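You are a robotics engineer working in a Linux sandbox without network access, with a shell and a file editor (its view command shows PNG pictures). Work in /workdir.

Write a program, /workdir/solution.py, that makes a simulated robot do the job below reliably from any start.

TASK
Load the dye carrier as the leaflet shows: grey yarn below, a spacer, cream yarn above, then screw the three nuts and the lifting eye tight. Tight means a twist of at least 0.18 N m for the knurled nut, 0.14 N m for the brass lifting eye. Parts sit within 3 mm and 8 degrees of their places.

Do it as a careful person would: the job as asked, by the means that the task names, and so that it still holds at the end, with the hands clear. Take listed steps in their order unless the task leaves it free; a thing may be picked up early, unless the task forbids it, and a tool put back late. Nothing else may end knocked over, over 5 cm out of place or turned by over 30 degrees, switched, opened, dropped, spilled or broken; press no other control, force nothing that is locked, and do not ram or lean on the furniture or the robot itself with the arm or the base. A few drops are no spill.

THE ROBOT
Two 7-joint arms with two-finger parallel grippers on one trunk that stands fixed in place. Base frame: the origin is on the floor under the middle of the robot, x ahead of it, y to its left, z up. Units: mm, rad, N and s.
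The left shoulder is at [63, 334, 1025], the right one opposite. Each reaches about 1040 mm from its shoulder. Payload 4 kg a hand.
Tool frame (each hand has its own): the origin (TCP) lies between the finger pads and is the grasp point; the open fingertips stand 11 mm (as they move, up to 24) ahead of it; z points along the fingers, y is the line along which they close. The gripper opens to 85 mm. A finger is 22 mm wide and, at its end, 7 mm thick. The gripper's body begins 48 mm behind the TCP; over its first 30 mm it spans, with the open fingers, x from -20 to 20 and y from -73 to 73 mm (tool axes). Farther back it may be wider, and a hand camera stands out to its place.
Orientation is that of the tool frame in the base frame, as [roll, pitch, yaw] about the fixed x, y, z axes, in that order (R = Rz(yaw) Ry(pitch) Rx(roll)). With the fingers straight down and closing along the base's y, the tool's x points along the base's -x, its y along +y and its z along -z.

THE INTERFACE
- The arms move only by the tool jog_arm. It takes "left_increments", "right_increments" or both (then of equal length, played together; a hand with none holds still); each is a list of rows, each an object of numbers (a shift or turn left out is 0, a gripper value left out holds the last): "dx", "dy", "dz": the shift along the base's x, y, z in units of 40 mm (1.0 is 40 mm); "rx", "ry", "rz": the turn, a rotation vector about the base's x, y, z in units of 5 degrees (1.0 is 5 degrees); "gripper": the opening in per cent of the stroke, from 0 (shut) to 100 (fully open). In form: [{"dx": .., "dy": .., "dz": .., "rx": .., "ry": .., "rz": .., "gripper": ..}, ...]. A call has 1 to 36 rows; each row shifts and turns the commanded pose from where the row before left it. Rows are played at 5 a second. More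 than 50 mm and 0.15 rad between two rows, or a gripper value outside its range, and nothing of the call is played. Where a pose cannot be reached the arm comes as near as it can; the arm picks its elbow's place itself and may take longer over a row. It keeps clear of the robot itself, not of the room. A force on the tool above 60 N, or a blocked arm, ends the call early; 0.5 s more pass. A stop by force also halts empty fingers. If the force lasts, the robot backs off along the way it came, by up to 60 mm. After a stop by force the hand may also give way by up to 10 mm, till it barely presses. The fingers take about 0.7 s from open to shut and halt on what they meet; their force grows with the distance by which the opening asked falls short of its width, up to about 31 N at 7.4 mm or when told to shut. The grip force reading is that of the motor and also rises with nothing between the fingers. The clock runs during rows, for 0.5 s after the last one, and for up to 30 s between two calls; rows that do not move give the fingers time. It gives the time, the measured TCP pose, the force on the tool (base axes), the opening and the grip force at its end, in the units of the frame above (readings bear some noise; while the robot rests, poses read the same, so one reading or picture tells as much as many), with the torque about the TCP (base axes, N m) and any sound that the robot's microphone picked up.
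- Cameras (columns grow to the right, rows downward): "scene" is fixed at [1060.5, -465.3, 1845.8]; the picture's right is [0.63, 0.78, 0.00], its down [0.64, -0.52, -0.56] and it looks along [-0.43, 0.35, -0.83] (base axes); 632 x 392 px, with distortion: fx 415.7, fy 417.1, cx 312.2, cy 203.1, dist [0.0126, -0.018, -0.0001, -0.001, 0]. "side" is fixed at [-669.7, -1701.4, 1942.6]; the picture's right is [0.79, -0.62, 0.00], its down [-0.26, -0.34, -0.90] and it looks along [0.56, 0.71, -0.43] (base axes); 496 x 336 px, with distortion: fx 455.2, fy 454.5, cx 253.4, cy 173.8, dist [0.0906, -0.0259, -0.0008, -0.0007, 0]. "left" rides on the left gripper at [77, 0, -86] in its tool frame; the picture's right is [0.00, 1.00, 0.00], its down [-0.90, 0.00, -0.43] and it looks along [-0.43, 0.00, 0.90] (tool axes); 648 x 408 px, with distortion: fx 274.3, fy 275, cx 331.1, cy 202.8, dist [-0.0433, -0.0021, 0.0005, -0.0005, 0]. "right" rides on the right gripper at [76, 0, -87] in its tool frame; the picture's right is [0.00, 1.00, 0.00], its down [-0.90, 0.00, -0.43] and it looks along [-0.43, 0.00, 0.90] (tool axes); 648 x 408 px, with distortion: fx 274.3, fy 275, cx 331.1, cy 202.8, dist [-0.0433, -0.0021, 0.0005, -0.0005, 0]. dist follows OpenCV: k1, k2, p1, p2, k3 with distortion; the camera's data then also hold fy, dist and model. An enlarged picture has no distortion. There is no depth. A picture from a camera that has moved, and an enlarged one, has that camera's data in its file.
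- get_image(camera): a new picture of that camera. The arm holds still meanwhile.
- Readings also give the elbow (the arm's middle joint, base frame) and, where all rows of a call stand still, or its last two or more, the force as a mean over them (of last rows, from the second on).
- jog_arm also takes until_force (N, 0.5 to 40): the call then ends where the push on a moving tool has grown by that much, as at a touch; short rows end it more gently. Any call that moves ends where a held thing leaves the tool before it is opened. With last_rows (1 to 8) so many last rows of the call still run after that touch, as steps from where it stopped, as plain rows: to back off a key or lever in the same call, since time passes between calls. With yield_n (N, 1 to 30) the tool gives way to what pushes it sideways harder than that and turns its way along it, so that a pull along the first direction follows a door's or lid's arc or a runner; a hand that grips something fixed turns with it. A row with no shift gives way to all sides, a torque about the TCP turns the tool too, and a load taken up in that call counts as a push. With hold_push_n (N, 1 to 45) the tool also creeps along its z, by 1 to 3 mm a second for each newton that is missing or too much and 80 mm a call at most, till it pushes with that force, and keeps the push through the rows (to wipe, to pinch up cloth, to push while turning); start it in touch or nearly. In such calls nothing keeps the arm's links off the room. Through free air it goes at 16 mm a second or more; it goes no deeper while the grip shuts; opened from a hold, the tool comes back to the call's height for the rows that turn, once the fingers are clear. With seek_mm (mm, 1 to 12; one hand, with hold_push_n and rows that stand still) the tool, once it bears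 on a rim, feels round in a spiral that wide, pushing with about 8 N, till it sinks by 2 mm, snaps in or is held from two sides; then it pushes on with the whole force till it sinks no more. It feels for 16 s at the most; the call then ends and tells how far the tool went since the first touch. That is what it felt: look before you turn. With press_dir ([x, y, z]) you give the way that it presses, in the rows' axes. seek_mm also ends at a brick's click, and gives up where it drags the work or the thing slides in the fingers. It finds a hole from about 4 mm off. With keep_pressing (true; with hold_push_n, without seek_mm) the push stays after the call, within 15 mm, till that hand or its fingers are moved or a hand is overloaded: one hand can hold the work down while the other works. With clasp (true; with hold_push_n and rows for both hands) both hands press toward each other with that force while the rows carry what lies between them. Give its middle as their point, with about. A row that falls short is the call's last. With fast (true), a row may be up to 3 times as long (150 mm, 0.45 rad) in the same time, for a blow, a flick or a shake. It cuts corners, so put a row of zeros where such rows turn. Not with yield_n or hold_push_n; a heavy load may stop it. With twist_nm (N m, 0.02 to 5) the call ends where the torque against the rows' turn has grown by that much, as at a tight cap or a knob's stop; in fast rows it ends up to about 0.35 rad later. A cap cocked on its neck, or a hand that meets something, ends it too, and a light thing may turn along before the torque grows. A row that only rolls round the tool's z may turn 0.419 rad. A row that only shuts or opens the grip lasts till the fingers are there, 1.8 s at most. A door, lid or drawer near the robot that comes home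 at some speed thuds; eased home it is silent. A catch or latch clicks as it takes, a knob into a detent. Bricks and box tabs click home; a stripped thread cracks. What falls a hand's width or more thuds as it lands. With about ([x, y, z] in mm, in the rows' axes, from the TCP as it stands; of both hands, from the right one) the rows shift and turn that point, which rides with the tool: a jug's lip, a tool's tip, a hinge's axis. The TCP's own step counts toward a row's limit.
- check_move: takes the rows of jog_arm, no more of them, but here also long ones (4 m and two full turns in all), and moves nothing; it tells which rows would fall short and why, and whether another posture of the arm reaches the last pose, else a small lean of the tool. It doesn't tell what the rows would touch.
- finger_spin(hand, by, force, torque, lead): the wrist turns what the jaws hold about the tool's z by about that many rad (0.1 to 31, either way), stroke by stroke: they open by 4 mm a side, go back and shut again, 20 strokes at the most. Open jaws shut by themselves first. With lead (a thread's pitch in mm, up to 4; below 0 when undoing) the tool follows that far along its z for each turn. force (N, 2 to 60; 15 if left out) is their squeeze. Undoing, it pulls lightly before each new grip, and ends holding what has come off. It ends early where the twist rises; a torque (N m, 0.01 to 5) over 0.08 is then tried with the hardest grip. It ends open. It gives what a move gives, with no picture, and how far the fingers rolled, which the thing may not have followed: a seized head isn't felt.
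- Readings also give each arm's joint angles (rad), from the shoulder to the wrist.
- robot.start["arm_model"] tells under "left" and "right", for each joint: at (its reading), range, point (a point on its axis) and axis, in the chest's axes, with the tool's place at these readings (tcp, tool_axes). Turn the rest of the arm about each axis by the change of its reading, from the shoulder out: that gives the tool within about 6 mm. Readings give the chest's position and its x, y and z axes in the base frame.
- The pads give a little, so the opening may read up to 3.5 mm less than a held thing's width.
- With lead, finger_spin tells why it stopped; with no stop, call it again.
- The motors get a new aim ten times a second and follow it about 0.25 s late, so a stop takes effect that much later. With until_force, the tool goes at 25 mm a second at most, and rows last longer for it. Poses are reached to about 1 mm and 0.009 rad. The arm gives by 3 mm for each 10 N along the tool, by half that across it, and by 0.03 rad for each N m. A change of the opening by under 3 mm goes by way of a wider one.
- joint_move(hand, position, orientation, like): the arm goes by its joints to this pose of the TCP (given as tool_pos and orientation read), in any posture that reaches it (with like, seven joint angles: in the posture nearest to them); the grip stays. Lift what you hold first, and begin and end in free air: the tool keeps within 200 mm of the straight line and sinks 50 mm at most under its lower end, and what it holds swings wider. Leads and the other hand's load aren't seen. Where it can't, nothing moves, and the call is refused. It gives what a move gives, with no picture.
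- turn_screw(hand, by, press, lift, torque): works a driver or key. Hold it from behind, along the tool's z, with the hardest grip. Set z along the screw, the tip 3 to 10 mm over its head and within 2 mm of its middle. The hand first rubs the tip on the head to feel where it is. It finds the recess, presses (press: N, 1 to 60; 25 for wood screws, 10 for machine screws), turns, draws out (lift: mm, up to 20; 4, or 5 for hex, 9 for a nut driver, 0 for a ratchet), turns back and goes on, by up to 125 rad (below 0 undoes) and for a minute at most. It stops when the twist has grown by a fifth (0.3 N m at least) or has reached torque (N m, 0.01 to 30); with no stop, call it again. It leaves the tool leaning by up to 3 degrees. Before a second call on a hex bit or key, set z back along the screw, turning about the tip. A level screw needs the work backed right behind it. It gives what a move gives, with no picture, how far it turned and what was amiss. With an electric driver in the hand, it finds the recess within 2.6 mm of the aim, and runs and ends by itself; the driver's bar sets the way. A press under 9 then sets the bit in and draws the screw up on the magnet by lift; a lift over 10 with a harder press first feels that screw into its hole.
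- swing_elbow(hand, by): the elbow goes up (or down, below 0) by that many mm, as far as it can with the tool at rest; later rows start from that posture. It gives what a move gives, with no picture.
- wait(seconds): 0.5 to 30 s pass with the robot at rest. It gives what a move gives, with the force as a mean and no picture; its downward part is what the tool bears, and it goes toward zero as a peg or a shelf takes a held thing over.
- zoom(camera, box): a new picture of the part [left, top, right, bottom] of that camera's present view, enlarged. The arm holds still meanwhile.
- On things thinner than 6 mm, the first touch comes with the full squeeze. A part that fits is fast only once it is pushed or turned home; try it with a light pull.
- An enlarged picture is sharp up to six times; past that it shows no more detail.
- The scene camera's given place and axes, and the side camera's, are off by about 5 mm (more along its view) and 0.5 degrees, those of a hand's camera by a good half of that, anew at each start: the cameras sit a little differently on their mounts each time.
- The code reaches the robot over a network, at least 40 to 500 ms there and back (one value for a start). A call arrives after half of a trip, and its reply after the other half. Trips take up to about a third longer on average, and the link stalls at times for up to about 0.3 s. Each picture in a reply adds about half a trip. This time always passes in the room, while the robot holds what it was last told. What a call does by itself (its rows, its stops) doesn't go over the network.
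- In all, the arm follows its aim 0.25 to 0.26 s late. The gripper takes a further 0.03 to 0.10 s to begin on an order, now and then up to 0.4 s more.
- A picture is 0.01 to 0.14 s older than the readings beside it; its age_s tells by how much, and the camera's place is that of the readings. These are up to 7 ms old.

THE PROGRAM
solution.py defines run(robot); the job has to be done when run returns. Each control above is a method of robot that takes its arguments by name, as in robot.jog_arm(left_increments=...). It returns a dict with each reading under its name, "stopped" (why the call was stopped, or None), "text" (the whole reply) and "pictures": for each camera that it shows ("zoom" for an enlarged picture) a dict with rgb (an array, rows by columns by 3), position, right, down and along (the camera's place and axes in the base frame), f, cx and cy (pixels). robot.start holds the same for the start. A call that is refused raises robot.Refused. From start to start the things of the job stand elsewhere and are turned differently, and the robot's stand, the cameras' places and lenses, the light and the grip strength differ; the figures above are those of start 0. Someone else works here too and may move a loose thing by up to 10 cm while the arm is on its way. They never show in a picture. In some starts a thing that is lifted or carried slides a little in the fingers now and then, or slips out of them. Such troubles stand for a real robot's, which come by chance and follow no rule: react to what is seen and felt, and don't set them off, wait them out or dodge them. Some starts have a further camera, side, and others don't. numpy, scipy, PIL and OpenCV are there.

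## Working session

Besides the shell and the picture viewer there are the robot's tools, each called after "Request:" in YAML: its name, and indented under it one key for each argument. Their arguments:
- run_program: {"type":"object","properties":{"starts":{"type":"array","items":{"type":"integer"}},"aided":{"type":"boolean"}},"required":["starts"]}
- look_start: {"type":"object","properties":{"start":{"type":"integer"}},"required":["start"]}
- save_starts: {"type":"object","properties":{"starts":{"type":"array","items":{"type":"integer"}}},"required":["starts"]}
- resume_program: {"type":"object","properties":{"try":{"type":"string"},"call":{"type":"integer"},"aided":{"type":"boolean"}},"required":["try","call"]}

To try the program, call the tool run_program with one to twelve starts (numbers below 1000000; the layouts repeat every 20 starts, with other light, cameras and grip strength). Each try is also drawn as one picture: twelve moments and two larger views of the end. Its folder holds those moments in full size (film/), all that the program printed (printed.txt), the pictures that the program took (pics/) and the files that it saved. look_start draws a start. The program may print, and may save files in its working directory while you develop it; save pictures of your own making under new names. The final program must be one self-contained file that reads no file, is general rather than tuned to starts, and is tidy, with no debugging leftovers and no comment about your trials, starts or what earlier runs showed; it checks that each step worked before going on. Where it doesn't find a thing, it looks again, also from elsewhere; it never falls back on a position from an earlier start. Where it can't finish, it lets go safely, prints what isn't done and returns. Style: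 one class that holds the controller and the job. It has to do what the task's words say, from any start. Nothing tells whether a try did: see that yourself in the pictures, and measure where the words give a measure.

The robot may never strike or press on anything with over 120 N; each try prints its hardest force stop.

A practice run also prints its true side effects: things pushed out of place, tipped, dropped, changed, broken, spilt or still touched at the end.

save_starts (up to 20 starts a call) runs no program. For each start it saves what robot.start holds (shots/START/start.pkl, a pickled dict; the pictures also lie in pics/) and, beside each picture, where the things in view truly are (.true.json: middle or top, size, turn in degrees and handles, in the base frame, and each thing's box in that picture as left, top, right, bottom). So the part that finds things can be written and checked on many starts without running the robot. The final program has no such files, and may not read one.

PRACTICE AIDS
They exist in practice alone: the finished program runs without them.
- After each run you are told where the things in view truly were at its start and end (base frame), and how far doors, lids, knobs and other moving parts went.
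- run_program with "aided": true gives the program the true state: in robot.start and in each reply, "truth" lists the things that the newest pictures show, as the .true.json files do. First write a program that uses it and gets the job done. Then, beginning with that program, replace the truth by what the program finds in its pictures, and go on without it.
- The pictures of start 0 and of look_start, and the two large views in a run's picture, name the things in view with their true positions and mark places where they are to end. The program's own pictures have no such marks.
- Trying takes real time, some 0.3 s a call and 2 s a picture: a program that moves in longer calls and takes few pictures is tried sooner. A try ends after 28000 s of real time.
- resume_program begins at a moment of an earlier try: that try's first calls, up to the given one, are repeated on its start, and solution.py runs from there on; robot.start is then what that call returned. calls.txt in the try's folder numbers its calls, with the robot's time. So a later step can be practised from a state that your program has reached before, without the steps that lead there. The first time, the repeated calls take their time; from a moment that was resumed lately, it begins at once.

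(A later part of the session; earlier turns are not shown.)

Request:
run_program:
  starts: [200,201,202,203,204,205,206,207,208,209,210,211]
  aided: false

```text
start 200: the program ran to its end; ended at 1269 s after 550 calls; force stops 0; side effects: none; picture: runs/023_start200/film.png
truly, at the start (base frame, mm): grey yarn package middle [788.0, 158.0, 874.0], turned 81.0 degrees; cream yarn package middle [693.0, -19.0, 874.0], turned -165.0 degrees; orange spacer middle [769.0, -10.0, 856.0], turned -63.0 degrees; grey yarn package middle [599.0, 13.0, 874.0], turned -96.0 degrees; cream yarn package middle [725.0, -452.0, 874.0], turned 163.0 degrees; orange spacer middle [601.0, 117.0, 856.0], turned -59.0 degrees; grey yarn package middle [705.0, 100.0, 874.0], turned -82.0 degrees; cream yarn package middle [633.0, -545.0, 874.0], turned -52.0 degrees; orange spacer middle [531.0, 98.0, 856.0], turned -135.0 degrees; knurled nut middle [625.0, -326.0, 859.0], turned -55.0 degrees; knurled nut middle [632.0, -413.0, 859.0], turned -120.0 degrees; knurled nut middle [533.0, -422.0, 859.0], turned -38.0 degrees; brass lifting eye middle [500.0, -138.0, 875.0], turned -46.0 degrees; dye carrier middle [660.0, -170.0, 939.0], turned -90.0 degrees
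truly, at the end (base frame, mm): grey yarn package middle [635.0, -127.0, 898.0], turned 37.0 degrees; cream yarn package middle [710.0, -170.0, 958.0], turned -178.0 degrees; orange spacer middle [635.0, -214.0, 928.0], turned -76.0 degrees; grey yarn package middle [709.0, -170.0, 898.0], turned -116.0 degrees; cream yarn package middle [635.0, -126.0, 958.0], turned 157.0 degrees; orange spacer middle [710.0, -170.0, 928.0], turned -89.0 degrees; grey yarn package middle [634.0, -213.0, 898.0], turned -107.0 degrees; cream yarn package middle [635.0, -213.0, 958.0], turned -11.0 degrees; orange spacer middle [635.0, -127.0, 928.0], turned -143.0 degrees; knurled nut middle [635.0, -213.0, 991.0], turned -70.0 degrees; knurled nut middle [710.0, -170.0, 991.0], turned -108.0 degrees; knurled nut middle [635.0, -127.0, 991.0], turned -3.0 degrees; brass lifting eye middle [660.0, -170.0, 1041.0], turned 27.0 degrees; leaflet middle [619.0, 430.0, 983.0], turned -87.0 degrees
truly, parts that move: yarn scale tare button slides from 0 (shut) to 2 (open) mm: -0 at the start, -0 to -0 on the way, -0 at the end
Setback: the nut did not come up with the hand.
The nut on spindle 2 is tight at 0.25 N m.
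The nut on spindle 3 is tight at 0.26 N m.
The nut on spindle 1 is tight at 0.28 N m.
The lifting eye on the post is tight at 0.23 N m.
The carrier is loaded and screwed tight.

start 201: the program ran to its end; ended at 1246 s after 547 calls; force stops 0; side effects: none; picture: runs/023_start201/film.png
truly, at the start (base frame, mm): grey yarn package middle [778.0, 104.0, 874.0], turned 144.0 degrees; cream yarn package middle [520.0, -152.0, 874.0], turned 5.0 degrees; orange spacer middle [644.0, -41.0, 856.0], turned -1.0 degrees; grey yarn package middle [571.0, 95.0, 874.0], turned -169.0 degrees; cream yarn package middle [817.0, -284.0, 874.0], turned 101.0 degrees; orange spacer middle [731.0, -37.0, 856.0], turned 61.0 degrees; grey yarn package middle [654.0, 65.0, 874.0], turned -135.0 degrees; cream yarn package middle [667.0, -474.0, 874.0], turned 102.0 degrees; orange spacer middle [569.0, 2.0, 856.0], turned 117.0 degrees; knurled nut middle [706.0, -297.0, 859.0], turned 148.0 degrees; knurled nut middle [634.0, -395.0, 859.0], turned -9.0 degrees; knurled nut middle [541.0, -313.0, 859.0], turned 4.0 degrees; brass lifting eye middle [593.0, -461.0, 875.0], turned 23.0 degrees; dye carrier middle [660.0, -170.0, 939.0], turned -90.0 degrees; leaflet middle [618.0, 416.0, 983.0], turned -85.0 degrees
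truly, at the end (base frame, mm): grey yarn package middle [635.0, -127.0, 898.0], turned 105.0 degrees; cream yarn package middle [710.0, -170.0, 958.0], turned -3.0 degrees; orange spacer middle [635.0, -127.0, 928.0], turned -81.0 degrees; grey yarn package middle [710.0, -170.0, 898.0], turned 159.0 degrees; cream yarn package middle [635.0, -126.0, 958.0], turned 87.0 degrees; orange spacer middle [634.0, -213.0, 928.0], turned 53.0 degrees; grey yarn package middle [634.0, -214.0, 898.0], turned -147.0 degrees; cream yarn package middle [634.0, -213.0, 958.0], turned 136.0 degrees; orange spacer middle [710.0, -170.0, 928.0], turned 93.0 degrees; knurled nut middle [634.0, -213.0, 991.0], turned 134.0 degrees; knurled nut middle [635.0, -126.0, 991.0], turned -3.0 degrees; knurled nut middle [710.0, -170.0, 991.0], turned 5.0 degrees; brass lifting eye middle [660.0, -170.0, 1041.0], turned 11.0 degrees; leaflet middle [618.0, 416.0, 983.0], turned -85.0 degrees
truly, parts that move: yarn scale tare button slides from 0 (shut) to 2 (open) mm: -0 at the start, -0 to -0 on the way, -0 at the end
The nut on spindle 1 is tight at 0.26 N m.
The nut on spindle 2 is tight at 0.27 N m.
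The nut on spindle 3 is tight at 0.26 N m.
The lifting eye on the post is tight at 0.25 N m.
The carrier is loaded and screwed tight.

start 202: the program ran to its end; ended at 1251 s after 558 calls; force stops 0; side effects: none; picture: runs/023_start202/film.png
truly, at the start (base frame, mm): grey yarn package middle [562.0, 163.0, 874.0], turned -136.0 degrees; cream yarn package middle [474.0, -198.0, 874.0], turned 91.0 degrees; orange spacer middle [475.0, -36.0, 856.0], turned -148.0 degrees; grey yarn package middle [697.0, 48.0, 874.0], turned -11.0 degrees; cream yarn package middle [620.0, -543.0, 874.0], turned -67.0 degrees; orange spacer middle [608.0, 67.0, 856.0], turned -122.0 degrees; grey yarn package middle [728.0, 231.0, 874.0], turned 57.0 degrees; cream yarn package middle [669.0, -333.0, 874.0], turned -4.0 degrees; orange spacer middle [684.0, 136.0, 856.0], turned 68.0 degrees; knurled nut middle [756.0, -127.0, 859.0], turned -37.0 degrees; knurled nut middle [736.0, -231.0, 859.0], turned -61.0 degrees; knurled nut middle [559.0, -344.0, 859.0], turned 121.0 degrees; brass lifting eye middle [479.0, 165.0, 875.0], turned -165.0 degrees; leaflet middle [551.0, 436.0, 983.0], turned -88.0 degrees; dye carrier middle [610.0, -120.0, 939.0], turned -90.0 degrees
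truly, at the end (base frame, mm): grey yarn package middle [584.0, -76.0, 898.0], turned 144.0 degrees; cream yarn package middle [660.0, -119.0, 958.0], turned 94.0 degrees; orange spacer middle [584.0, -163.0, 928.0], turned -171.0 degrees; grey yarn package middle [660.0, -119.0, 898.0], turned -45.0 degrees; cream yarn package middle [584.0, -77.0, 958.0], turned -60.0 degrees; orange spacer middle [660.0, -119.0, 928.0], turned -143.0 degrees; grey yarn package middle [585.0, -162.0, 898.0], turned 22.0 degrees; cream yarn package middle [584.0, -163.0, 958.0], turned 12.0 degrees; orange spacer middle [585.0, -77.0, 928.0], turned 42.0 degrees; knurled nut middle [585.0, -76.0, 991.0], turned -97.0 degrees; knurled nut middle [660.0, -120.0, 991.0], turned -59.0 degrees; knurled nut middle [585.0, -163.0, 991.0], turned 120.0 degrees; brass lifting eye middle [610.0, -120.0, 1041.0], turned 141.0 degrees; leaflet middle [551.0, 436.0, 983.0], turned -88.0 degrees
truly, parts that move: yarn scale tare button slides from 0 (shut) to 2 (open) mm: -0 at the start, -0 to -0 on the way, -0 at the end
Setback: the spacer did not come up with the hand.
The nut on spindle 3 is tight at 0.26 N m.
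The nut on spindle 1 is tight at 0.26 N m.
The nut on spindle 2 is tight at 0.26 N m.
The lifting eye on the post is tight at 0.22 N m.
The carrier is loaded and screwed tight.

start 203: the program ran to its end; ended at 1080 s after 608 calls; force stops 0; side effects: none; picture: runs/023_start203/film.png
truly, at the start (base frame, mm): grey yarn package middle [491.0, 66.0, 874.0], turned 159.0 degrees; cream yarn package middle [634.0, -355.0, 874.0], turned 1.0 degrees; orange spacer middle [516.0, 217.0, 856.0], turned -77.0 degrees; grey yarn package middle [585.0, 78.0, 874.0], turned -104.0 degrees; cream yarn package middle [621.0, -232.0, 874.0], turned 53.0 degrees; orange spacer middle [691.0, -128.0, 856.0], turned -152.0 degrees; grey yarn package middle [667.0, 137.0, 874.0], turned 74.0 degrees; cream yarn package middle [452.0, -429.0, 874.0], turned 66.0 degrees; orange spacer middle [748.0, 326.0, 856.0], turned -148.0 degrees; knurled nut middle [429.0, -157.0, 859.0], turned 147.0 degrees; knurled nut middle [536.0, -464.0, 859.0], turned -71.0 degrees; knurled nut middle [558.0, -355.0, 859.0], turned -61.0 degrees; brass lifting eye middle [421.0, -216.0, 875.0], turned -169.0 degrees; dye carrier middle [560.0, -70.0, 939.0], turned -90.0 degrees; leaflet middle [529.0, 499.0, 983.0], turned -92.0 degrees; navy yarn ball middle [756.0, 76.0, 873.0], turned -173.0 degrees
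truly, at the end (base frame, mm): grey yarn package middle [611.0, -70.0, 898.0], turned 140.0 degrees; cream yarn package middle [535.0, -27.0, 958.0], turned 75.0 degrees; orange spacer middle [535.0, -26.0, 928.0], turned -20.0 degrees; grey yarn package middle [536.0, -113.0, 898.0], turned -98.0 degrees; cream yarn package middle [535.0, -114.0, 958.0], turned 68.0 degrees; orange spacer middle [610.0, -71.0, 928.0], turned -142.0 degrees; grey yarn package middle [536.0, -26.0, 898.0], turned 58.0 degrees; cream yarn package middle [610.0, -71.0, 958.0], turned 104.0 degrees; orange spacer middle [535.0, -113.0, 928.0], turned 4.0 degrees; knurled nut middle [536.0, -27.0, 991.0], turned 110.0 degrees; knurled nut middle [610.0, -70.0, 991.0], turned -42.0 degrees; knurled nut middle [535.0, -113.0, 991.0], turned -99.0 degrees; brass lifting eye middle [560.0, -70.0, 1041.0], turned -160.0 degrees; leaflet middle [529.0, 499.0, 983.0], turned -92.0 degrees
truly, parts that move: yarn scale tare button slides from 0 (shut) to 2 (open) mm: -0 at the start, -0 to -0 on the way, -0 at the end
Setback: the spacer slipped out of the fingers.
The nut on spindle 2 is tight at 0.27 N m.
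The nut on spindle 1 is tight at 0.30 N m.
Setback: the nut is not on the carrier.
The nut on spindle 3 is tight at 0.27 N m.
The lifting eye on the post is tight at 0.23 N m.
The carrier is loaded and screwed tight.

start 204: the program ran to its end; ended at 1150 s after 540 calls; force stops 0; side effects: none; picture: runs/023_start204/film.png
truly, at the start (base frame, mm): grey yarn package middle [559.0, 8.0, 874.0], turned -49.0 degrees; cream yarn package middle [477.0, -85.0, 874.0], turned 89.0 degrees; orange spacer middle [481.0, 106.0, 856.0], turned 4.0 degrees; grey yarn package middle [659.0, -20.0, 874.0], turned 31.0 degrees; cream yarn package middle [643.0, -470.0, 874.0], turned 3.0 degrees; orange spacer middle [473.0, 0.0, 856.0], turned -51.0 degrees; grey yarn package middle [686.0, 139.0, 874.0], turned 179.0 degrees; cream yarn package middle [541.0, -535.0, 874.0], turned 144.0 degrees; orange spacer middle [611.0, 137.0, 856.0], turned -157.0 degrees; knurled nut middle [511.0, -430.0, 859.0], turned -111.0 degrees; knurled nut middle [783.0, -219.0, 859.0], turned -72.0 degrees; knurled nut middle [541.0, -323.0, 859.0], turned -84.0 degrees; brass lifting eye middle [575.0, -445.0, 875.0], turned 90.0 degrees; dye carrier middle [610.0, -170.0, 939.0], turned -90.0 degrees; navy yarn ball middle [806.0, -24.0, 873.0], turned -173.0 degrees; leaflet middle [554.0, 438.0, 983.0], turned -90.0 degrees
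truly, at the end (base frame, mm): grey yarn package middle [661.0, -171.0, 898.0], turned -67.0 degrees; cream yarn package middle [659.0, -171.0, 958.0], turned 74.0 degrees; orange spacer middle [660.0, -171.0, 928.0], turned -32.0 degrees; grey yarn package middle [585.0, -214.0, 898.0], turned 38.0 degrees; cream yarn package middle [584.0, -214.0, 958.0], turned 27.0 degrees; orange spacer middle [585.0, -213.0, 928.0], turned -93.0 degrees; grey yarn package middle [585.0, -127.0, 898.0], turned 145.0 degrees; cream yarn package middle [585.0, -127.0, 958.0], turned 145.0 degrees; orange spacer middle [586.0, -127.0, 928.0], turned -175.0 degrees; knurled nut middle [660.0, -170.0, 991.0], turned -64.0 degrees; knurled nut middle [585.0, -127.0, 991.0], turned -59.0 degrees; knurled nut middle [585.0, -213.0, 991.0], turned -81.0 degrees; brass lifting eye middle [610.0, -170.0, 1041.0], turned -158.0 degrees; leaflet middle [554.0, 438.0, 983.0], turned -90.0 degrees
truly, parts that move: yarn scale tare button slides from 0 (shut) to 2 (open) mm: -0 at the start, -0 to -0 on the way, -0 at the end
Setback: the nut did not come up with the hand.
The nut on spindle 1 is tight at 0.26 N m.
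The nut on spindle 3 is tight at 0.27 N m.
The nut on spindle 2 is tight at 0.28 N m.
The lifting eye on the post is tight at 0.25 N m.
The carrier is loaded and screwed tight.

start 205: the program ran to its end; ended at 1223 s after 603 calls; force stops 0; side effects: none; picture: runs/023_start205/film.png
truly, at the start (base frame, mm): grey yarn package middle [767.0, 351.0, 874.0], turned -94.0 degrees; cream yarn package middle [768.0, -125.0, 874.0], turned -91.0 degrees; orange spacer middle [599.0, 205.0, 856.0], turned 167.0 degrees; grey yarn package middle [491.0, 266.0, 874.0], turned 148.0 degrees; cream yarn package middle [527.0, -215.0, 874.0], turned 97.0 degrees; orange spacer middle [697.0, 117.0, 856.0], turned 179.0 degrees; grey yarn package middle [686.0, 202.0, 874.0], turned 119.0 degrees; cream yarn package middle [606.0, -274.0, 874.0], turned -109.0 degrees; orange spacer middle [450.0, 83.0, 856.0], turned -109.0 degrees; knurled nut middle [524.0, 143.0, 859.0], turned -160.0 degrees; knurled nut middle [448.0, -223.0, 859.0], turned -139.0 degrees; knurled nut middle [548.0, -370.0, 859.0], turned -16.0 degrees; brass lifting eye middle [470.0, -43.0, 875.0], turned 53.0 degrees; dye carrier middle [610.0, -20.0, 939.0], turned -90.0 degrees; leaflet middle [559.0, 569.0, 983.0], turned -87.0 degrees
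truly, at the end (base frame, mm): grey yarn package middle [585.0, -64.0, 898.0], turned -123.0 degrees; cream yarn package middle [660.0, -20.0, 958.0], turned -87.0 degrees; orange spacer middle [585.0, 23.0, 928.0], turned 156.0 degrees; grey yarn package middle [659.0, -21.0, 898.0], turned 140.0 degrees; cream yarn package middle [584.0, -64.0, 958.0], turned 109.0 degrees; orange spacer middle [585.0, -63.0, 928.0], turned -146.0 degrees; grey yarn package middle [585.0, 23.0, 898.0], turned 102.0 degrees; cream yarn package middle [585.0, 22.0, 958.0], turned -117.0 degrees; orange spacer middle [660.0, -21.0, 928.0], turned -136.0 degrees; knurled nut middle [585.0, 23.0, 991.0], turned 176.0 degrees; knurled nut middle [660.0, -21.0, 991.0], turned -143.0 degrees; knurled nut middle [585.0, -64.0, 991.0], turned -23.0 degrees; brass lifting eye middle [610.0, -20.0, 1041.0], turned 29.0 degrees; leaflet middle [559.0, 569.0, 983.0], turned -87.0 degrees
truly, parts that move: yarn scale tare button slides from 0 (shut) to 2 (open) mm: -0 at the start, -0 to -0 on the way, -0 at the end
Setback: the nut slipped out of the fingers.
The nut on spindle 3 is tight at 0.35 N m.
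Setback: the nut did not come up with the hand.
The nut on spindle 2 is tight at 0.28 N m.
The nut on spindle 1 is tight at 0.30 N m.
The lifting eye on the post is tight at 0.24 N m.
The carrier is loaded and screwed tight.

start 206: the program ran to its end; ended at 1169 s after 565 calls; force stops 0; side effects: none; picture: runs/023_start206/film.png
truly, at the start (base frame, mm): grey yarn package middle [590.0, 233.0, 874.0], turned -105.0 degrees; cream yarn package middle [661.0, -259.0, 874.0], turned 7.0 degrees; orange spacer middle [474.0, 92.0, 856.0], turned -176.0 degrees; grey yarn package middle [793.0, -42.0, 874.0], turned 26.0 degrees; cream yarn package middle [528.0, -308.0, 874.0], turned 55.0 degrees; orange spacer middle [502.0, 164.0, 856.0], turned 110.0 degrees; grey yarn package middle [477.0, 276.0, 874.0], turned -102.0 degrees; cream yarn package middle [526.0, -406.0, 874.0], turned -30.0 degrees; orange spacer middle [698.0, 300.0, 856.0], turned 71.0 degrees; knurled nut middle [476.0, -200.0, 859.0], turned -56.0 degrees; knurled nut middle [547.0, -193.0, 859.0], turned 65.0 degrees; knurled nut middle [456.0, -47.0, 859.0], turned 146.0 degrees; brass lifting eye middle [686.0, -140.0, 875.0], turned -124.0 degrees; dye carrier middle [610.0, -20.0, 939.0], turned -90.0 degrees; leaflet middle [570.0, 568.0, 983.0], turned -84.0 degrees
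truly, at the end (base frame, mm): grey yarn package middle [585.0, 24.0, 898.0], turned -145.0 degrees; cream yarn package middle [661.0, -21.0, 958.0], turned 7.0 degrees; orange spacer middle [585.0, -63.0, 928.0], turned 160.0 degrees; grey yarn package middle [586.0, -63.0, 898.0], turned 31.0 degrees; cream yarn package middle [585.0, -63.0, 958.0], turned 78.0 degrees; orange spacer middle [660.0, -21.0, 928.0], turned 136.0 degrees; grey yarn package middle [660.0, -20.0, 898.0], turned -117.0 degrees; cream yarn package middle [586.0, 24.0, 958.0], turned -26.0 degrees; orange spacer middle [586.0, 24.0, 928.0], turned 44.0 degrees; knurled nut middle [585.0, -63.0, 991.0], turned -51.0 degrees; knurled nut middle [660.0, -20.0, 991.0], turned 67.0 degrees; knurled nut middle [586.0, 24.0, 991.0], turned 151.0 degrees; brass lifting eye middle [610.0, -20.0, 1041.0], turned -159.0 degrees; leaflet middle [570.0, 568.0, 983.0], turned -84.0 degrees; wad of wool waste middle [495.0, -605.0, 857.0], turned 10.0 degrees
truly, parts that move: yarn scale tare button slides from 0 (shut) to 2 (open) mm: -0 at the start, -0 to -0 on the way, -0 at the end
Setback: the nut did not come up with the hand.
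The nut on spindle 3 is tight at 0.26 N m.
The nut on spindle 2 is tight at 0.26 N m.
The nut on spindle 1 is tight at 0.25 N m.
The lifting eye on the post is tight at 0.24 N m.
The carrier is loaded and screwed tight.

start 207: the program ran to its end; ended at 1158 s after 530 calls; force stops 0; side effects: none; picture: runs/023_start207/film.png
truly, at the start (base frame, mm): grey yarn package middle [831.0, -93.0, 874.0], turned 179.0 degrees; cream yarn package middle [539.0, -409.0, 874.0], turned 99.0 degrees; orange spacer middle [522.0, -231.0, 856.0], turned 151.0 degrees; grey yarn package middle [556.0, 160.0, 874.0], turned -21.0 degrees; cream yarn package middle [514.0, -104.0, 874.0], turned -41.0 degrees; orange spacer middle [580.0, 62.0, 856.0], turned 43.0 degrees; grey yarn package middle [622.0, 252.0, 874.0], turned 28.0 degrees; cream yarn package middle [606.0, -242.0, 874.0], turned -82.0 degrees; orange spacer middle [665.0, 106.0, 856.0], turned -37.0 degrees; knurled nut middle [708.0, -210.0, 859.0], turned 34.0 degrees; knurled nut middle [650.0, -481.0, 859.0], turned -117.0 degrees; knurled nut middle [721.0, -322.0, 859.0], turned 30.0 degrees; brass lifting eye middle [585.0, -329.0, 875.0], turned -80.0 degrees; dye carrier middle [660.0, -70.0, 939.0], turned -90.0 degrees
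truly, at the end (base frame, mm): grey yarn package middle [634.0, -114.0, 898.0], turned -176.0 degrees; cream yarn package middle [634.0, -26.0, 958.0], turned 105.0 degrees; orange spacer middle [634.0, -113.0, 928.0], turned 157.0 degrees; grey yarn package middle [710.0, -70.0, 898.0], turned -65.0 degrees; cream yarn package middle [634.0, -113.0, 958.0], turned -51.0 degrees; orange spacer middle [709.0, -70.0, 928.0], turned 9.0 degrees; grey yarn package middle [635.0, -26.0, 898.0], turned -37.0 degrees; cream yarn package middle [709.0, -70.0, 958.0], turned -83.0 degrees; orange spacer middle [634.0, -27.0, 928.0], turned -47.0 degrees; knurled nut middle [634.0, -113.0, 991.0], turned 34.0 degrees; knurled nut middle [710.0, -70.0, 991.0], turned -96.0 degrees; knurled nut middle [635.0, -26.0, 991.0], turned 34.0 degrees; brass lifting eye middle [660.0, -70.0, 1041.0], turned 24.0 degrees; leaflet middle [615.0, 529.0, 983.0], turned -89.0 degrees
truly, parts that move: yarn scale tare button slides from 0 (shut) to 2 (open) mm: -0 at the start, -0 to -0 on the way, -0 at the end
The nut on spindle 3 is tight at 0.28 N m.
The nut on spindle 2 is tight at 0.29 N m.
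The nut on spindle 1 is tight at 0.32 N m.
The lifting eye on the post is tight at 0.22 N m.
The carrier is loaded and screwed tight.

start 208: the program ran to its end; ended at 951 s after 510 calls; force stops 0; side effects: none; picture: runs/023_start208/film.png
truly, at the start (base frame, mm): grey yarn package middle [549.0, 111.0, 874.0], turned 124.0 degrees; cream yarn package middle [585.0, -361.0, 874.0], turned -121.0 degrees; orange spacer middle [442.0, 17.0, 856.0], turned -14.0 degrees; grey yarn package middle [463.0, 150.0, 874.0], turned 35.0 degrees; cream yarn package middle [595.0, -487.0, 874.0], turned 89.0 degrees; orange spacer middle [661.0, 81.0, 856.0], turned -118.0 degrees; grey yarn package middle [723.0, 261.0, 874.0], turned -174.0 degrees; cream yarn package middle [449.0, -376.0, 874.0], turned 171.0 degrees; orange spacer middle [678.0, 7.0, 856.0], turned -76.0 degrees; knurled nut middle [498.0, -264.0, 859.0], turned 116.0 degrees; knurled nut middle [412.0, -215.0, 859.0], turned 87.0 degrees; knurled nut middle [434.0, -48.0, 859.0], turned -10.0 degrees; brass lifting eye middle [779.0, -198.0, 875.0], turned 98.0 degrees; dye carrier middle [560.0, -120.0, 939.0], turned -90.0 degrees; leaflet middle [506.0, 481.0, 983.0], turned -87.0 degrees
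truly, at the end (base frame, mm): grey yarn package middle [610.0, -120.0, 898.0], turned -158.0 degrees; cream yarn package middle [535.0, -77.0, 958.0], turned -129.0 degrees; orange spacer middle [610.0, -121.0, 928.0], turned -34.0 degrees; grey yarn package middle [535.0, -77.0, 898.0], turned -12.0 degrees; cream yarn package middle [609.0, -121.0, 958.0], turned 127.0 degrees; orange spacer middle [535.0, -77.0, 928.0], turned -135.0 degrees; grey yarn package middle [535.0, -164.0, 898.0], turned 167.0 degrees; cream yarn package middle [534.0, -164.0, 958.0], turned -164.0 degrees; orange spacer middle [535.0, -163.0, 928.0], turned -86.0 degrees; knurled nut middle [535.0, -163.0, 991.0], turned 103.0 degrees; knurled nut middle [535.0, -77.0, 991.0], turned 104.0 degrees; knurled nut middle [610.0, -120.0, 991.0], turned -37.0 degrees; brass lifting eye middle [560.0, -120.0, 1041.0], turned 50.0 degrees; leaflet middle [506.0, 481.0, 983.0], turned -87.0 degrees
truly, parts that move: yarn scale tare button slides from 0 (shut) to 2 (open) mm: -0 at the start, -0 to -0 on the way, -0 at the end
The nut on spindle 2 is tight at 0.28 N m.
The nut on spindle 3 is tight at 0.32 N m.
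The nut on spindle 1 is tight at 0.27 N m.
The lifting eye on the post is tight at 0.25 N m.
The carrier is loaded and screwed tight.

start 209: the program ran to its end; ended at 1179 s after 558 calls; force stops 0; side effects: none; picture: runs/023_start209/film.png
truly, at the start (base frame, mm): grey yarn package middle [521.0, 14.0, 874.0], turned 175.0 degrees; cream yarn package middle [484.0, -474.0, 874.0], turned -102.0 degrees; orange spacer middle [771.0, -134.0, 856.0], turned 59.0 degrees; grey yarn package middle [607.0, 64.0, 874.0], turned 85.0 degrees; cream yarn package middle [753.0, -241.0, 874.0], turned -20.0 degrees; orange spacer middle [489.0, 92.0, 856.0], turned -12.0 degrees; grey yarn package middle [691.0, 191.0, 874.0], turned -178.0 degrees; cream yarn package middle [635.0, -448.0, 874.0], turned -18.0 degrees; orange spacer middle [587.0, 190.0, 856.0], turned -54.0 degrees; knurled nut middle [641.0, -559.0, 859.0], turned -33.0 degrees; knurled nut middle [625.0, -274.0, 859.0], turned -23.0 degrees; knurled nut middle [488.0, -317.0, 859.0], turned -68.0 degrees; brass lifting eye middle [494.0, -202.0, 875.0], turned 5.0 degrees; dye carrier middle [610.0, -120.0, 939.0], turned -90.0 degrees; leaflet middle [533.0, 449.0, 983.0], turned -90.0 degrees; navy yarn ball middle [806.0, 26.0, 873.0], turned -173.0 degrees
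truly, at the end (base frame, mm): grey yarn package middle [661.0, -120.0, 898.0], turned 156.0 degrees; cream yarn package middle [585.0, -77.0, 958.0], turned -95.0 degrees; orange spacer middle [584.0, -163.0, 928.0], turned 63.0 degrees; grey yarn package middle [585.0, -76.0, 898.0], turned 81.0 degrees; cream yarn package middle [661.0, -120.0, 958.0], turned -8.0 degrees; orange spacer middle [660.0, -120.0, 928.0], turned -36.0 degrees; grey yarn package middle [585.0, -163.0, 898.0], turned 168.0 degrees; cream yarn package middle [584.0, -163.0, 958.0], turned 4.0 degrees; orange spacer middle [585.0, -76.0, 928.0], turned 118.0 degrees; knurled nut middle [585.0, -76.0, 991.0], turned -3.0 degrees; knurled nut middle [585.0, -163.0, 991.0], turned -17.0 degrees; knurled nut middle [660.0, -120.0, 991.0], turned -61.0 degrees; brass lifting eye middle [610.0, -120.0, 1041.0], turned 41.0 degrees; leaflet middle [533.0, 449.0, 983.0], turned -90.0 degrees
truly, parts that move: yarn scale tare button slides from 0 (shut) to 2 (open) mm: -0 at the start, -0 to -0 on the way, -0 at the end
The nut on spindle 1 is tight at 0.31 N m.
Setback: the nut did not come up with the hand.
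The nut on spindle 3 is tight at 0.32 N m.
The nut on spindle 2 is tight at 0.29 N m.
The lifting eye on the post is tight at 0.24 N m.
The carrier is loaded and screwed tight.

start 210: the program ran to its end; ended at 1116 s after 559 calls; force stops 0; side effects: none; picture: runs/023_start210/film.png
truly, at the start (base frame, mm): grey yarn package middle [622.0, 206.0, 874.0], turned 41.0 degrees; cream yarn package middle [610.0, -273.0, 874.0], turned 1.0 degrees; orange spacer middle [481.0, 49.0, 856.0], turned -80.0 degrees; grey yarn package middle [477.0, -27.0, 874.0], turned -75.0 degrees; cream yarn package middle [745.0, -164.0, 874.0], turned 94.0 degrees; orange spacer middle [555.0, 64.0, 856.0], turned -16.0 degrees; grey yarn package middle [642.0, 106.0, 874.0], turned 100.0 degrees; cream yarn package middle [531.0, -207.0, 874.0], turned -116.0 degrees; orange spacer middle [465.0, 205.0, 856.0], turned -103.0 degrees; knurled nut middle [712.0, 70.0, 859.0], turned -68.0 degrees; knurled nut middle [573.0, -385.0, 859.0], turned -28.0 degrees; knurled nut middle [484.0, -335.0, 859.0], turned 149.0 degrees; brass lifting eye middle [668.0, -435.0, 875.0], turned 89.0 degrees; dye carrier middle [610.0, -70.0, 939.0], turned -90.0 degrees
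truly, at the end (base frame, mm): grey yarn package middle [585.0, -113.0, 898.0], turned 32.0 degrees; cream yarn package middle [586.0, -113.0, 958.0], turned 16.0 degrees; orange spacer middle [661.0, -70.0, 928.0], turned -99.0 degrees; grey yarn package middle [661.0, -70.0, 898.0], turned -80.0 degrees; cream yarn package middle [661.0, -70.0, 958.0], turned 103.0 degrees; orange spacer middle [585.0, -113.0, 928.0], turned -53.0 degrees; grey yarn package middle [586.0, -28.0, 898.0], turned 87.0 degrees; cream yarn package middle [586.0, -28.0, 958.0], turned -152.0 degrees; orange spacer middle [586.0, -27.0, 928.0], turned -113.0 degrees; knurled nut middle [586.0, -27.0, 991.0], turned -94.0 degrees; knurled nut middle [661.0, -70.0, 991.0], turned -11.0 degrees; knurled nut middle [586.0, -113.0, 991.0], turned 170.0 degrees; brass lifting eye middle [611.0, -70.0, 1041.0], turned -168.0 degrees; leaflet middle [580.0, 506.0, 983.0], turned -94.0 degrees
truly, parts that move: yarn scale tare button slides from 0 (shut) to 2 (open) mm: -0 at the start, -0 to -0 on the way, -0 at the end
Setback: the spacer did not come up with the hand.
The nut on spindle 3 is tight at 0.29 N m.
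The nut on spindle 1 is tight at 0.27 N m.
The nut on spindle 2 is tight at 0.30 N m.
The lifting eye on the post is tight at 0.24 N m.
The carrier is loaded and screwed tight.

start 211: the program ran to its end; ended at 1195 s after 553 calls; force stops 0; side effects: none; picture: runs/023_start211/film.png
truly, at the start (base frame, mm): grey yarn package middle [743.0, 216.0, 874.0], turned 44.0 degrees; cream yarn package middle [787.0, -98.0, 874.0], turned 75.0 degrees; orange spacer middle [672.0, 312.0, 856.0], turned 30.0 degrees; grey yarn package middle [520.0, 192.0, 874.0], turned 175.0 degrees; cream yarn package middle [665.0, -186.0, 874.0], turned -96.0 degrees; orange spacer middle [515.0, 74.0, 856.0], turned -18.0 degrees; grey yarn package middle [534.0, 295.0, 874.0], turned 40.0 degrees; cream yarn package middle [644.0, -366.0, 874.0], turned 155.0 degrees; orange spacer middle [633.0, 228.0, 856.0], turned 135.0 degrees; knurled nut middle [645.0, -109.0, 859.0], turned 147.0 degrees; knurled nut middle [538.0, -286.0, 859.0], turned 23.0 degrees; knurled nut middle [530.0, -182.0, 859.0], turned 47.0 degrees; brass lifting eye middle [549.0, -85.0, 875.0], turned -88.0 degrees; dye carrier middle [660.0, 30.0, 939.0], turned -90.0 degrees
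truly, at the end (base frame, mm): grey yarn package middle [635.0, 72.0, 898.0], turned 29.0 degrees; cream yarn package middle [635.0, 73.0, 958.0], turned 54.0 degrees; orange spacer middle [710.0, 29.0, 928.0], turned 28.0 degrees; grey yarn package middle [635.0, -13.0, 898.0], turned -129.0 degrees; cream yarn package middle [635.0, -14.0, 958.0], turned -80.0 degrees; orange spacer middle [635.0, -14.0, 928.0], turned -31.0 degrees; grey yarn package middle [710.0, 29.0, 898.0], turned 40.0 degrees; cream yarn package middle [710.0, 28.0, 958.0], turned 178.0 degrees; orange spacer middle [635.0, 73.0, 928.0], turned 117.0 degrees; knurled nut middle [710.0, 29.0, 991.0], turned 127.0 degrees; knurled nut middle [635.0, 73.0, 991.0], turned 36.0 degrees; knurled nut middle [635.0, -14.0, 991.0], turned 11.0 degrees; brass lifting eye middle [660.0, 29.0, 1041.0], turned -154.0 degrees; leaflet middle [590.0, 620.0, 983.0], turned -89.0 degrees; wad of wool waste middle [545.0, -555.0, 857.0], turned 10.0 degrees
truly, parts that move: yarn scale tare button slides from 0 (shut) to 2 (open) mm: -0 at the start, -0 to -0 on the way, -0 at the end
The nut on spindle 3 is tight at 0.28 N m.
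The nut on spindle 2 is tight at 0.27 N m.
The nut on spindle 1 is tight at 0.27 N m.
The lifting eye on the post is tight at 0.70 N m.
The carrier is loaded and screwed tight.
```

```bash
cd /workdir; cp solution.py /workdir/final_023.py; for s in 200 202 203 204 205 206 209 210; do echo "== $s: $(grep get_image runs/023_start$s/calls.txt | awk '{printf "%s(%s) ", $1,$2}' | cut -c1-700)"; done; ls runs/023_start200 runs/023_start200/film; ls runs/023_start200/pics | head -20
```

```text
== 200: 7(21.1) 9(23.4) 11(26.2) 13(29.3) 18(38.3) 20(41.4) 22(45.2) 24(47.7) 227(422.9) 229(426.0) 231(429.9) 233(432.9) 238(442.2) 240(445.4) 242(449.3) 244(452.5) 
== 202: 7(20.9) 9(23.2) 11(26.1) 13(29.1) 18(38.1) 20(41.2) 22(44.4) 24(47.3) 115(238.7) 117(241.7) 119(245.3) 121(248.3) 126(257.7) 128(260.2) 130(263.4) 132(265.7) 
== 203: 7(19.4) 9(20.9) 11(23.0) 13(24.7) 18(31.4) 20(33.1) 22(35.4) 24(37.0) 157(250.6) 159(252.1) 161(254.2) 163(255.7) 168(262.4) 170(263.9) 172(266.2) 174(267.9) 430(724.2) 432(726.4) 434(729.3) 436(731.5) 441(738.9) 443(741.1) 445(744.2) 447(745.7) 
== 204: 8(21.6) 10(23.9) 12(26.6) 14(29.4) 19(38.1) 21(40.9) 23(44.5) 25(47.3) 225(408.8) 227(411.6) 229(415.2) 231(417.2) 236(426.8) 238(429.8) 240(432.6) 242(435.5) 
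== 205: 7(18.9) 9(20.5) 11(23.5) 13(25.2) 18(32.9) 20(34.5) 22(37.0) 24(39.4) 224(366.4) 226(368.2) 228(371.2) 230(372.9) 235(381.1) 237(383.6) 239(386.2) 241(388.6) 328(583.2) 330(585.6) 332(587.8) 334(589.5) 339(597.3) 341(599.8) 343(603.0) 345(605.4) 
== 206: 7(19.7) 9(21.4) 11(23.6) 13(25.4) 18(33.9) 20(36.4) 22(39.6) 24(42.0) 228(369.5) 230(371.9) 232(374.9) 234(377.3) 239(384.7) 241(386.7) 243(389.2) 245(390.8) 
== 209: 7(20.6) 9(23.5) 11(26.9) 13(29.8) 18(38.3) 20(40.5) 22(44.2) 24(47.0) 302(594.1) 304(596.1) 306(598.8) 308(601.6) 313(611.1) 315(614.0) 317(617.6) 319(620.4) 
== 210: 7(18.9) 9(21.3) 11(24.3) 13(26.6) 18(34.2) 20(36.1) 22(38.5) 24(40.3) 117(200.0) 119(202.4) 121(204.6) 123(207.0) 128(214.2) 130(216.6) 132(219.7) 134(222.2) 
runs/023_start200:
calls.txt
film
film.png
pics
printed.txt
solution.py

runs/023_start200/film:
00_0s.png
01_41s.png
02_99s.png
03_139s.png
04_193s.png
05_301s.png
06_417s.png
07_639s.png
08_748s.png
09_879s.png
10_1090s.png
11_1269s.png
000_left.json
000_left.png
000_right.json
000_right.png
000_scene.json
000_scene.png
000_side.json
000_side.png
009_left.json
009_left.png
012_left.json
012_left.png
014_left.json
014_left.png
017_left.json
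017_left.png
023_right.json
023_right.png
026_right.json
026_right.png
```

View /workdir/runs/023_start200/film.png

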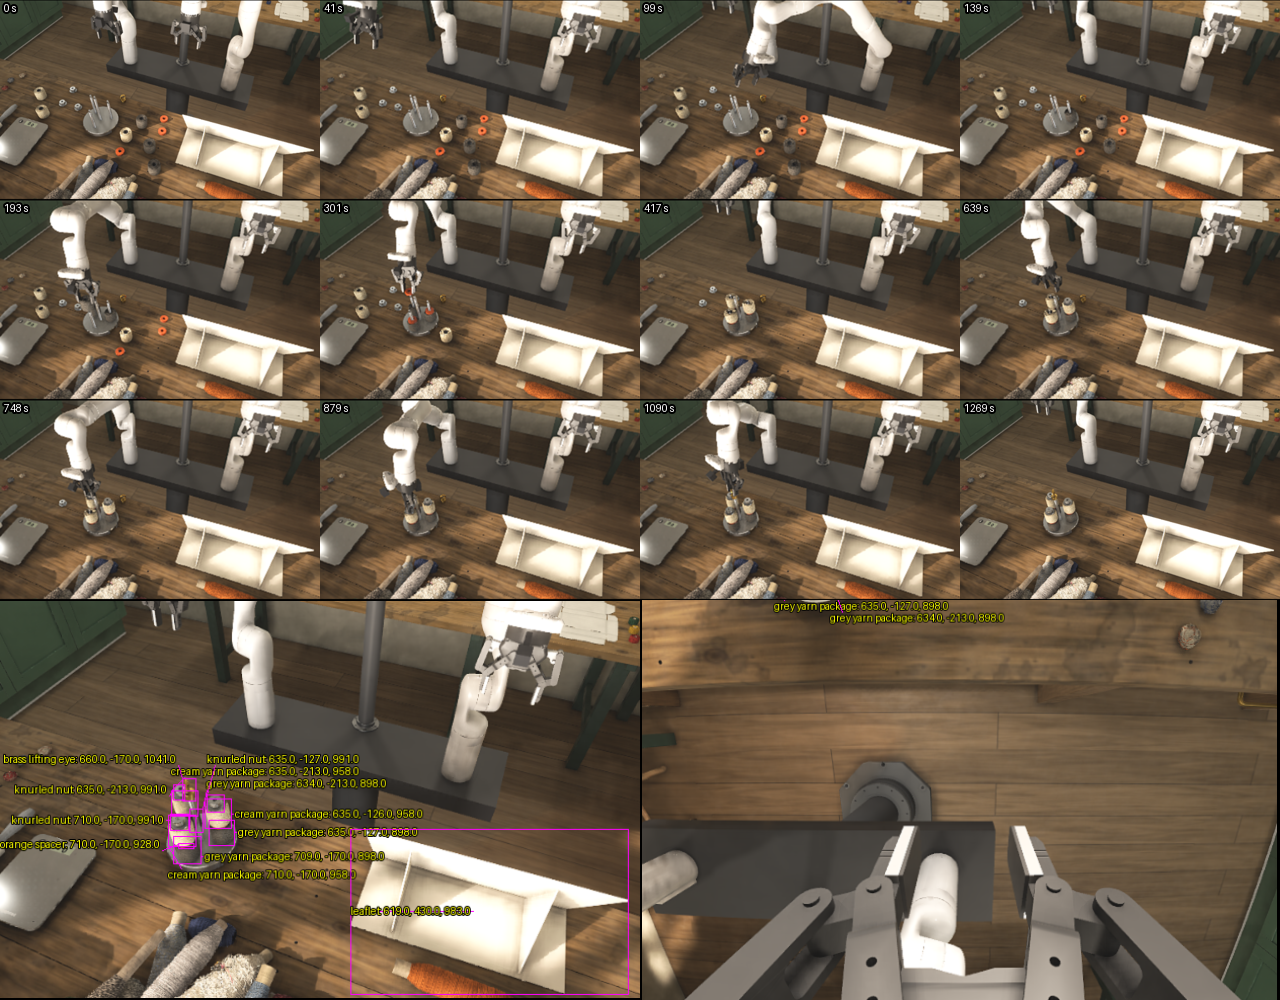

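```bash
cd /workdir; for p in "200 227" "202 115" "204 225" "205 328" "206 228" "209 302" "210 117" "203 157" "205 224" "203 430"; do set -- $p; echo "== $1: $(sed -n "$(($2-17)),$2p" runs/023_start$1/calls.txt | awk '{printf "%s:%s:%s ", $1,$2,substr($4,1,5)}')"; done; cat > solution.py <<'E'
def run(robot):
    r = robot.start
    print({k: v for k, v in r.items() if 'grip' in k or 'tool_pos' in k or k == 'stopped'})
E
```

```text
== 200: 210:395.3:jog_a 211:396.4:jog_a 212:396.8:zoom 213:397.5:zoom 214:400.0:jog_a 215:403.3:jog_a 216:403.7:zoom 217:405.2:jog_a 218:406.3:jog_a 219:409.2:jog_a 220:410.9:jog_a 221:412.6:jog_a 222:414.0:jog_a 223:417.3:jog_a 224:419.2:joint 225:420.8:jog_a 226:422.5:jog_a 227:422.9:get_i 
== 202: 98:210.4:jog_a 99:211.7:jog_a 100:212.1:zoom 101:212.7:zoom 102:215.7:jog_a 103:219.3:jog_a 104:219.7:zoom 105:221.4:jog_a 106:222.6:jog_a 107:225.6:jog_a 108:227.5:jog_a 109:229.2:jog_a 110:230.7:jog_a 111:234.1:jog_a 112:235.3:joint 113:236.8:jog_a 114:238.3:jog_a 115:238.7:get_i 
== 204: 208:382.8:jog_a 209:383.8:jog_a 210:384.1:zoom 211:384.6:zoom 212:386.9:jog_a 213:390.8:jog_a 214:391.1:zoom 215:392.6:jog_a 216:393.6:jog_a 217:396.5:jog_a 218:398.1:jog_a 219:399.7:jog_a 220:400.9:jog_a 221:403.8:jog_a 222:405.5:joint 223:407.1:jog_a 224:408.5:jog_a 225:408.8:get_i 
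== 205: 311:555.5:zoom 312:555.8:zoom 313:559.6:jog_a 314:561.6:joint 315:563.1:jog_a 316:566.7:jog_a 317:566.8:zoom 318:568.9:jog_a 319:569.8:jog_a 320:572.5:jog_a 321:574.0:jog_a 322:575.4:jog_a 323:576.4:jog_a 324:579.4:jog_a 325:580.4:joint 326:581.8:jog_a 327:583.0:jog_a 328:583.2:get_i 
== 206: 211:345.1:jog_a 212:346.8:jog_a 213:347.0:zoom 214:347.3:zoom 215:350.5:jog_a 216:353.6:jog_a 217:353.8:zoom 218:355.1:jog_a 219:356.0:jog_a 220:358.6:jog_a 221:360.1:jog_a 222:361.5:jog_a 223:362.6:jog_a 224:365.4:jog_a 225:366.3:joint 226:367.7:jog_a 227:369.4:jog_a 228:369.5:get_i 
== 209: 285:567.8:jog_a 286:568.8:jog_a 287:569.1:zoom 288:569.7:zoom 289:571.8:jog_a 290:575.7:jog_a 291:576.1:zoom 292:577.7:jog_a 293:578.8:jog_a 294:581.6:jog_a 295:583.2:jog_a 296:584.6:jog_a 297:585.6:jog_a 298:588.7:jog_a 299:590.6:joint 300:592.2:jog_a 301:593.8:jog_a 302:594.1:get_i 
== 210: 100:172.9:zoom 101:173.1:zoom 102:179.6:jog_a 103:180.5:joint 104:182.1:jog_a 105:184.5:jog_a 106:184.6:zoom 107:185.9:jog_a 108:186.8:jog_a 109:189.4:jog_a 110:191.1:jog_a 111:192.7:jog_a 112:193.7:jog_a 113:196.2:jog_a 114:197.0:joint 115:198.4:jog_a 116:199.9:jog_a 117:200.0:get_i 
== 203: 140:222.9:zoom 141:223.1:zoom 142:227.0:jog_a 143:228.1:joint 144:229.2:jog_a 145:233.8:jog_a 146:233.9:zoom 147:235.1:jog_a 148:235.9:jog_a 149:238.5:jog_a 150:239.7:jog_a 151:240.7:jog_a 152:243.0:jog_a 153:246.0:jog_a 154:247.7:joint 155:249.5:jog_a 156:250.5:jog_a 157:250.6:get_i 
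== 205: 207:342.5:jog_a 208:343.3:jog_a 209:343.5:zoom 210:343.8:zoom 211:346.1:jog_a 212:350.7:jog_a 213:350.9:zoom 214:352.2:jog_a 215:353.1:jog_a 216:355.7:jog_a 217:357.2:jog_a 218:358.2:jog_a 219:360.3:jog_a 220:362.8:jog_a 221:363.7:joint 222:365.2:jog_a 223:366.2:jog_a 224:366.4:get_i 
== 203: 413:705.8:jog_a 414:706.8:jog_a 415:709.6:jog_a 416:711.0:jog_a 417:711.8:jog_a 418:711.8:zoom 419:712.0:zoom 420:714.5:jog_a 421:714.5:zoom 422:714.8:zoom 423:716.8:jog_a 424:716.9:zoom 425:717.1:zoom 426:719.7:jog_a 427:721.5:joint 428:722.9:jog_a 429:724.1:jog_a 430:724.2:get_i 
```

Request:
resume_program:
  try: "023_start202"
  call: 108
  aided: true

```text
start 202: the program ran to its end; ended at 228 s after 0 calls; force stops 0; side effects: none; picture: runs/024_start202/film.png
truly, at the start (base frame, mm): grey yarn package middle [562.0, 163.0, 874.0], turned -136.0 degrees; cream yarn package middle [474.0, -198.0, 874.0], turned 91.0 degrees; orange spacer middle [475.0, -36.0, 856.0], turned -148.0 degrees; grey yarn package middle [697.0, 48.0, 874.0], turned -11.0 degrees; cream yarn package middle [620.0, -543.0, 874.0], turned -67.0 degrees; orange spacer middle [608.0, 67.0, 856.0], turned -122.0 degrees; grey yarn package middle [728.0, 231.0, 874.0], turned 57.0 degrees; cream yarn package middle [669.0, -333.0, 874.0], turned -4.0 degrees; orange spacer middle [684.0, 136.0, 856.0], turned 68.0 degrees; knurled nut middle [756.0, -127.0, 859.0], turned -37.0 degrees; knurled nut middle [736.0, -231.0, 859.0], turned -61.0 degrees; knurled nut middle [559.0, -344.0, 859.0], turned 121.0 degrees; brass lifting eye middle [479.0, 165.0, 875.0], turned -165.0 degrees; leaflet middle [551.0, 436.0, 983.0], turned -88.0 degrees; dye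 carrier middle [610.0, -120.0, 939.0], turned -90.0 degrees
truly, at the end (base frame, mm): grey yarn package middle [584.0, -77.0, 898.0], turned 144.0 degrees; cream yarn package middle [474.0, -198.0, 874.0], turned 91.0 degrees; orange spacer middle [505.0, 5.0, 856.0], turned -149.0 degrees; grey yarn package middle [660.0, -120.0, 898.0], turned -45.0 degrees; cream yarn package middle [620.0, -543.0, 874.0], turned -67.0 degrees; orange spacer middle [608.0, 67.0, 856.0], turned -122.0 degrees; grey yarn package middle [585.0, -163.0, 898.0], turned 22.0 degrees; cream yarn package middle [669.0, -333.0, 874.0], turned -4.0 degrees; orange spacer middle [684.0, 136.0, 856.0], turned 68.0 degrees; knurled nut middle [756.0, -127.0, 859.0], turned -37.0 degrees; knurled nut middle [736.0, -231.0, 859.0], turned -61.0 degrees; knurled nut middle [559.0, -344.0, 859.0], turned 121.0 degrees; brass lifting eye middle [479.0, 165.0, 875.0], turned -165.0 degrees; dye carrier middle [610.0, -120.0, 939.0], turned -90.0 degrees; navy yarn ball middle [806.0, 26.0, 873.0], turned -173.0 degrees; leaflet middle [551.0, 436.0, 983.0], turned -88.0 degrees
truly, parts that move: yarn scale tare button slides from 0 (shut) to 2 (open) mm: -0 at the start, -0 to -0 on the way, -0 at the end
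{'stopped': None, 'left_tool_pos': [340.0, 390.0, 1220.0], 'left_gripper_width': 61.7, 'left_grip_force': 0.1, 'right_tool_pos': [475.9, -33.6, 876.4], 'right_gripper_width': 0.0, 'right_grip_force': 17.5}
```

Request:
resume_program:
  try: "023_start200"
  call: 220
  aided: true

```text
start 200: the program ran to its end; ended at 411 s after 0 calls; force stops 0; side effects: none; picture: runs/025_start200/film.png
truly, at the start (base frame, mm): grey yarn package middle [788.0, 158.0, 874.0], turned 81.0 degrees; cream yarn package middle [693.0, -19.0, 874.0], turned -165.0 degrees; orange spacer middle [769.0, -10.0, 856.0], turned -63.0 degrees; grey yarn package middle [599.0, 13.0, 874.0], turned -96.0 degrees; cream yarn package middle [725.0, -452.0, 874.0], turned 163.0 degrees; orange spacer middle [601.0, 117.0, 856.0], turned -59.0 degrees; grey yarn package middle [705.0, 100.0, 874.0], turned -82.0 degrees; cream yarn package middle [633.0, -545.0, 874.0], turned -52.0 degrees; orange spacer middle [531.0, 98.0, 856.0], turned -135.0 degrees; knurled nut middle [625.0, -326.0, 859.0], turned -55.0 degrees; knurled nut middle [632.0, -413.0, 859.0], turned -120.0 degrees; knurled nut middle [533.0, -422.0, 859.0], turned -38.0 degrees; brass lifting eye middle [500.0, -138.0, 875.0], turned -46.0 degrees; dye carrier middle [660.0, -170.0, 939.0], turned -90.0 degrees
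truly, at the end (base frame, mm): grey yarn package middle [635.0, -127.0, 898.0], turned 37.0 degrees; cream yarn package middle [710.0, -170.0, 958.0], turned -177.0 degrees; orange spacer middle [635.0, -214.0, 928.0], turned -76.0 degrees; grey yarn package middle [710.0, -170.0, 898.0], turned -116.0 degrees; cream yarn package middle [635.0, -126.0, 958.0], turned 157.0 degrees; orange spacer middle [710.0, -170.0, 928.0], turned -89.0 degrees; grey yarn package middle [635.0, -213.0, 898.0], turned -106.0 degrees; cream yarn package middle [635.0, -213.0, 958.0], turned -11.0 degrees; orange spacer middle [635.0, -127.0, 928.0], turned -143.0 degrees; knurled nut middle [542.0, -278.0, 859.0], turned -60.0 degrees; knurled nut middle [632.0, -413.0, 859.0], turned -120.0 degrees; knurled nut middle [533.0, -422.0, 859.0], turned -38.0 degrees; brass lifting eye middle [500.0, -138.0, 875.0], turned -46.0 degrees; dye carrier middle [660.0, -170.0, 939.0], turned -90.0 degrees; yarn scale tare button middle [808.0, -511.0, 869.0], slid to -0.0 (shut 0.0, open 2.0); yarn scale middle [890.0, -450.0, 859.0], turned -86.0 degrees
truly, parts that move: yarn scale tare button slides from 0 (shut) to 2 (open) mm: -0 at the start, -0 to -0 on the way, -0 at the end
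{'stopped': None, 'left_tool_pos': [340.1, 389.9, 1220.1], 'left_gripper_width': 47.8, 'left_grip_force': 0.1, 'right_tool_pos': [625.7, -325.0, 878.3], 'right_gripper_width': 0.1, 'right_grip_force': 22.8}
```

```bash
cd /workdir; cp solution.py /tmp/probe.py; cp final_023.py solution.py; cmp solution.py runs/023_start211/solution.py && echo "same as the tried file"; wc -l solution.py; ls runs/023_start203/pics/*.png | tail -45 | xargs -n1 basename | tr '\n' ' '; echo; grep -n -E "zoom|get_image" runs/023_start203/calls.txt | awk -F'[: ]' '$2>395 && $2<450 {printf "%s:%s ", $2,$3}'
```

```text
same as the tried file
1384 solution.py
315_zoom.png 316_zoom.png 319_zoom.png 320_zoom.png 375_zoom.png 376_zoom.png 379_zoom.png 387_zoom.png 394_zoom.png 395_zoom.png 398_zoom.png 399_zoom.png 453_zoom.png 454_zoom.png 457_zoom.png 466_zoom.png 467_zoom.png 469_zoom.png 470_zoom.png 472_zoom.png 473_zoom.png 478_left.png 480_left.png 483_left.png 485_left.png 490_right.png 492_right.png 494_right.png 496_right.png 499_zoom.png 506_zoom.png 512_zoom.png 513_zoom.png 516_zoom.png 517_zoom.png 571_zoom.png 572_zoom.png 575_zoom.png 582_zoom.png 593_zoom.png 594_zoom.png 597_zoom.png 598_zoom.png 661_zoom.png 662_zoom.png 
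405:694.9 406:695.1 409:699.8 418:711.8 419:712.0 421:714.5 422:714.8 424:716.9 425:717.1 430:724.2 432:726.4 434:729.3 436:731.5 441:738.9 443:741.1 445:744.2 447:745.7 
```

```bash
cd /workdir; python3 - <<'E'
from PIL import Image, ImageDraw
import glob
ims=[]
for s in range(200,212):
    im=Image.open(f'runs/023_start{s}/film.png').convert('RGB')
    f=sorted(glob.glob(f'runs/023_start{s}/film/*.png'))[-1]
    a=Image.open(f).convert('RGB'); a=a.resize((480,int(480*a.height/a.width)),Image.LANCZOS)
    ImageDraw.Draw(a).text((5,5),str(s),fill=(255,255,0)); ims.append(a)
w,h=ims[0].size
o=Image.new('RGB',(w*3,h*4))
for i,a in enumerate(ims): o.paste(a,((i%3)*w,(i//3)*h))
o.save('/tmp/ends023.png'); print(o.size)
E
```

```text
(1440, 1200)
```

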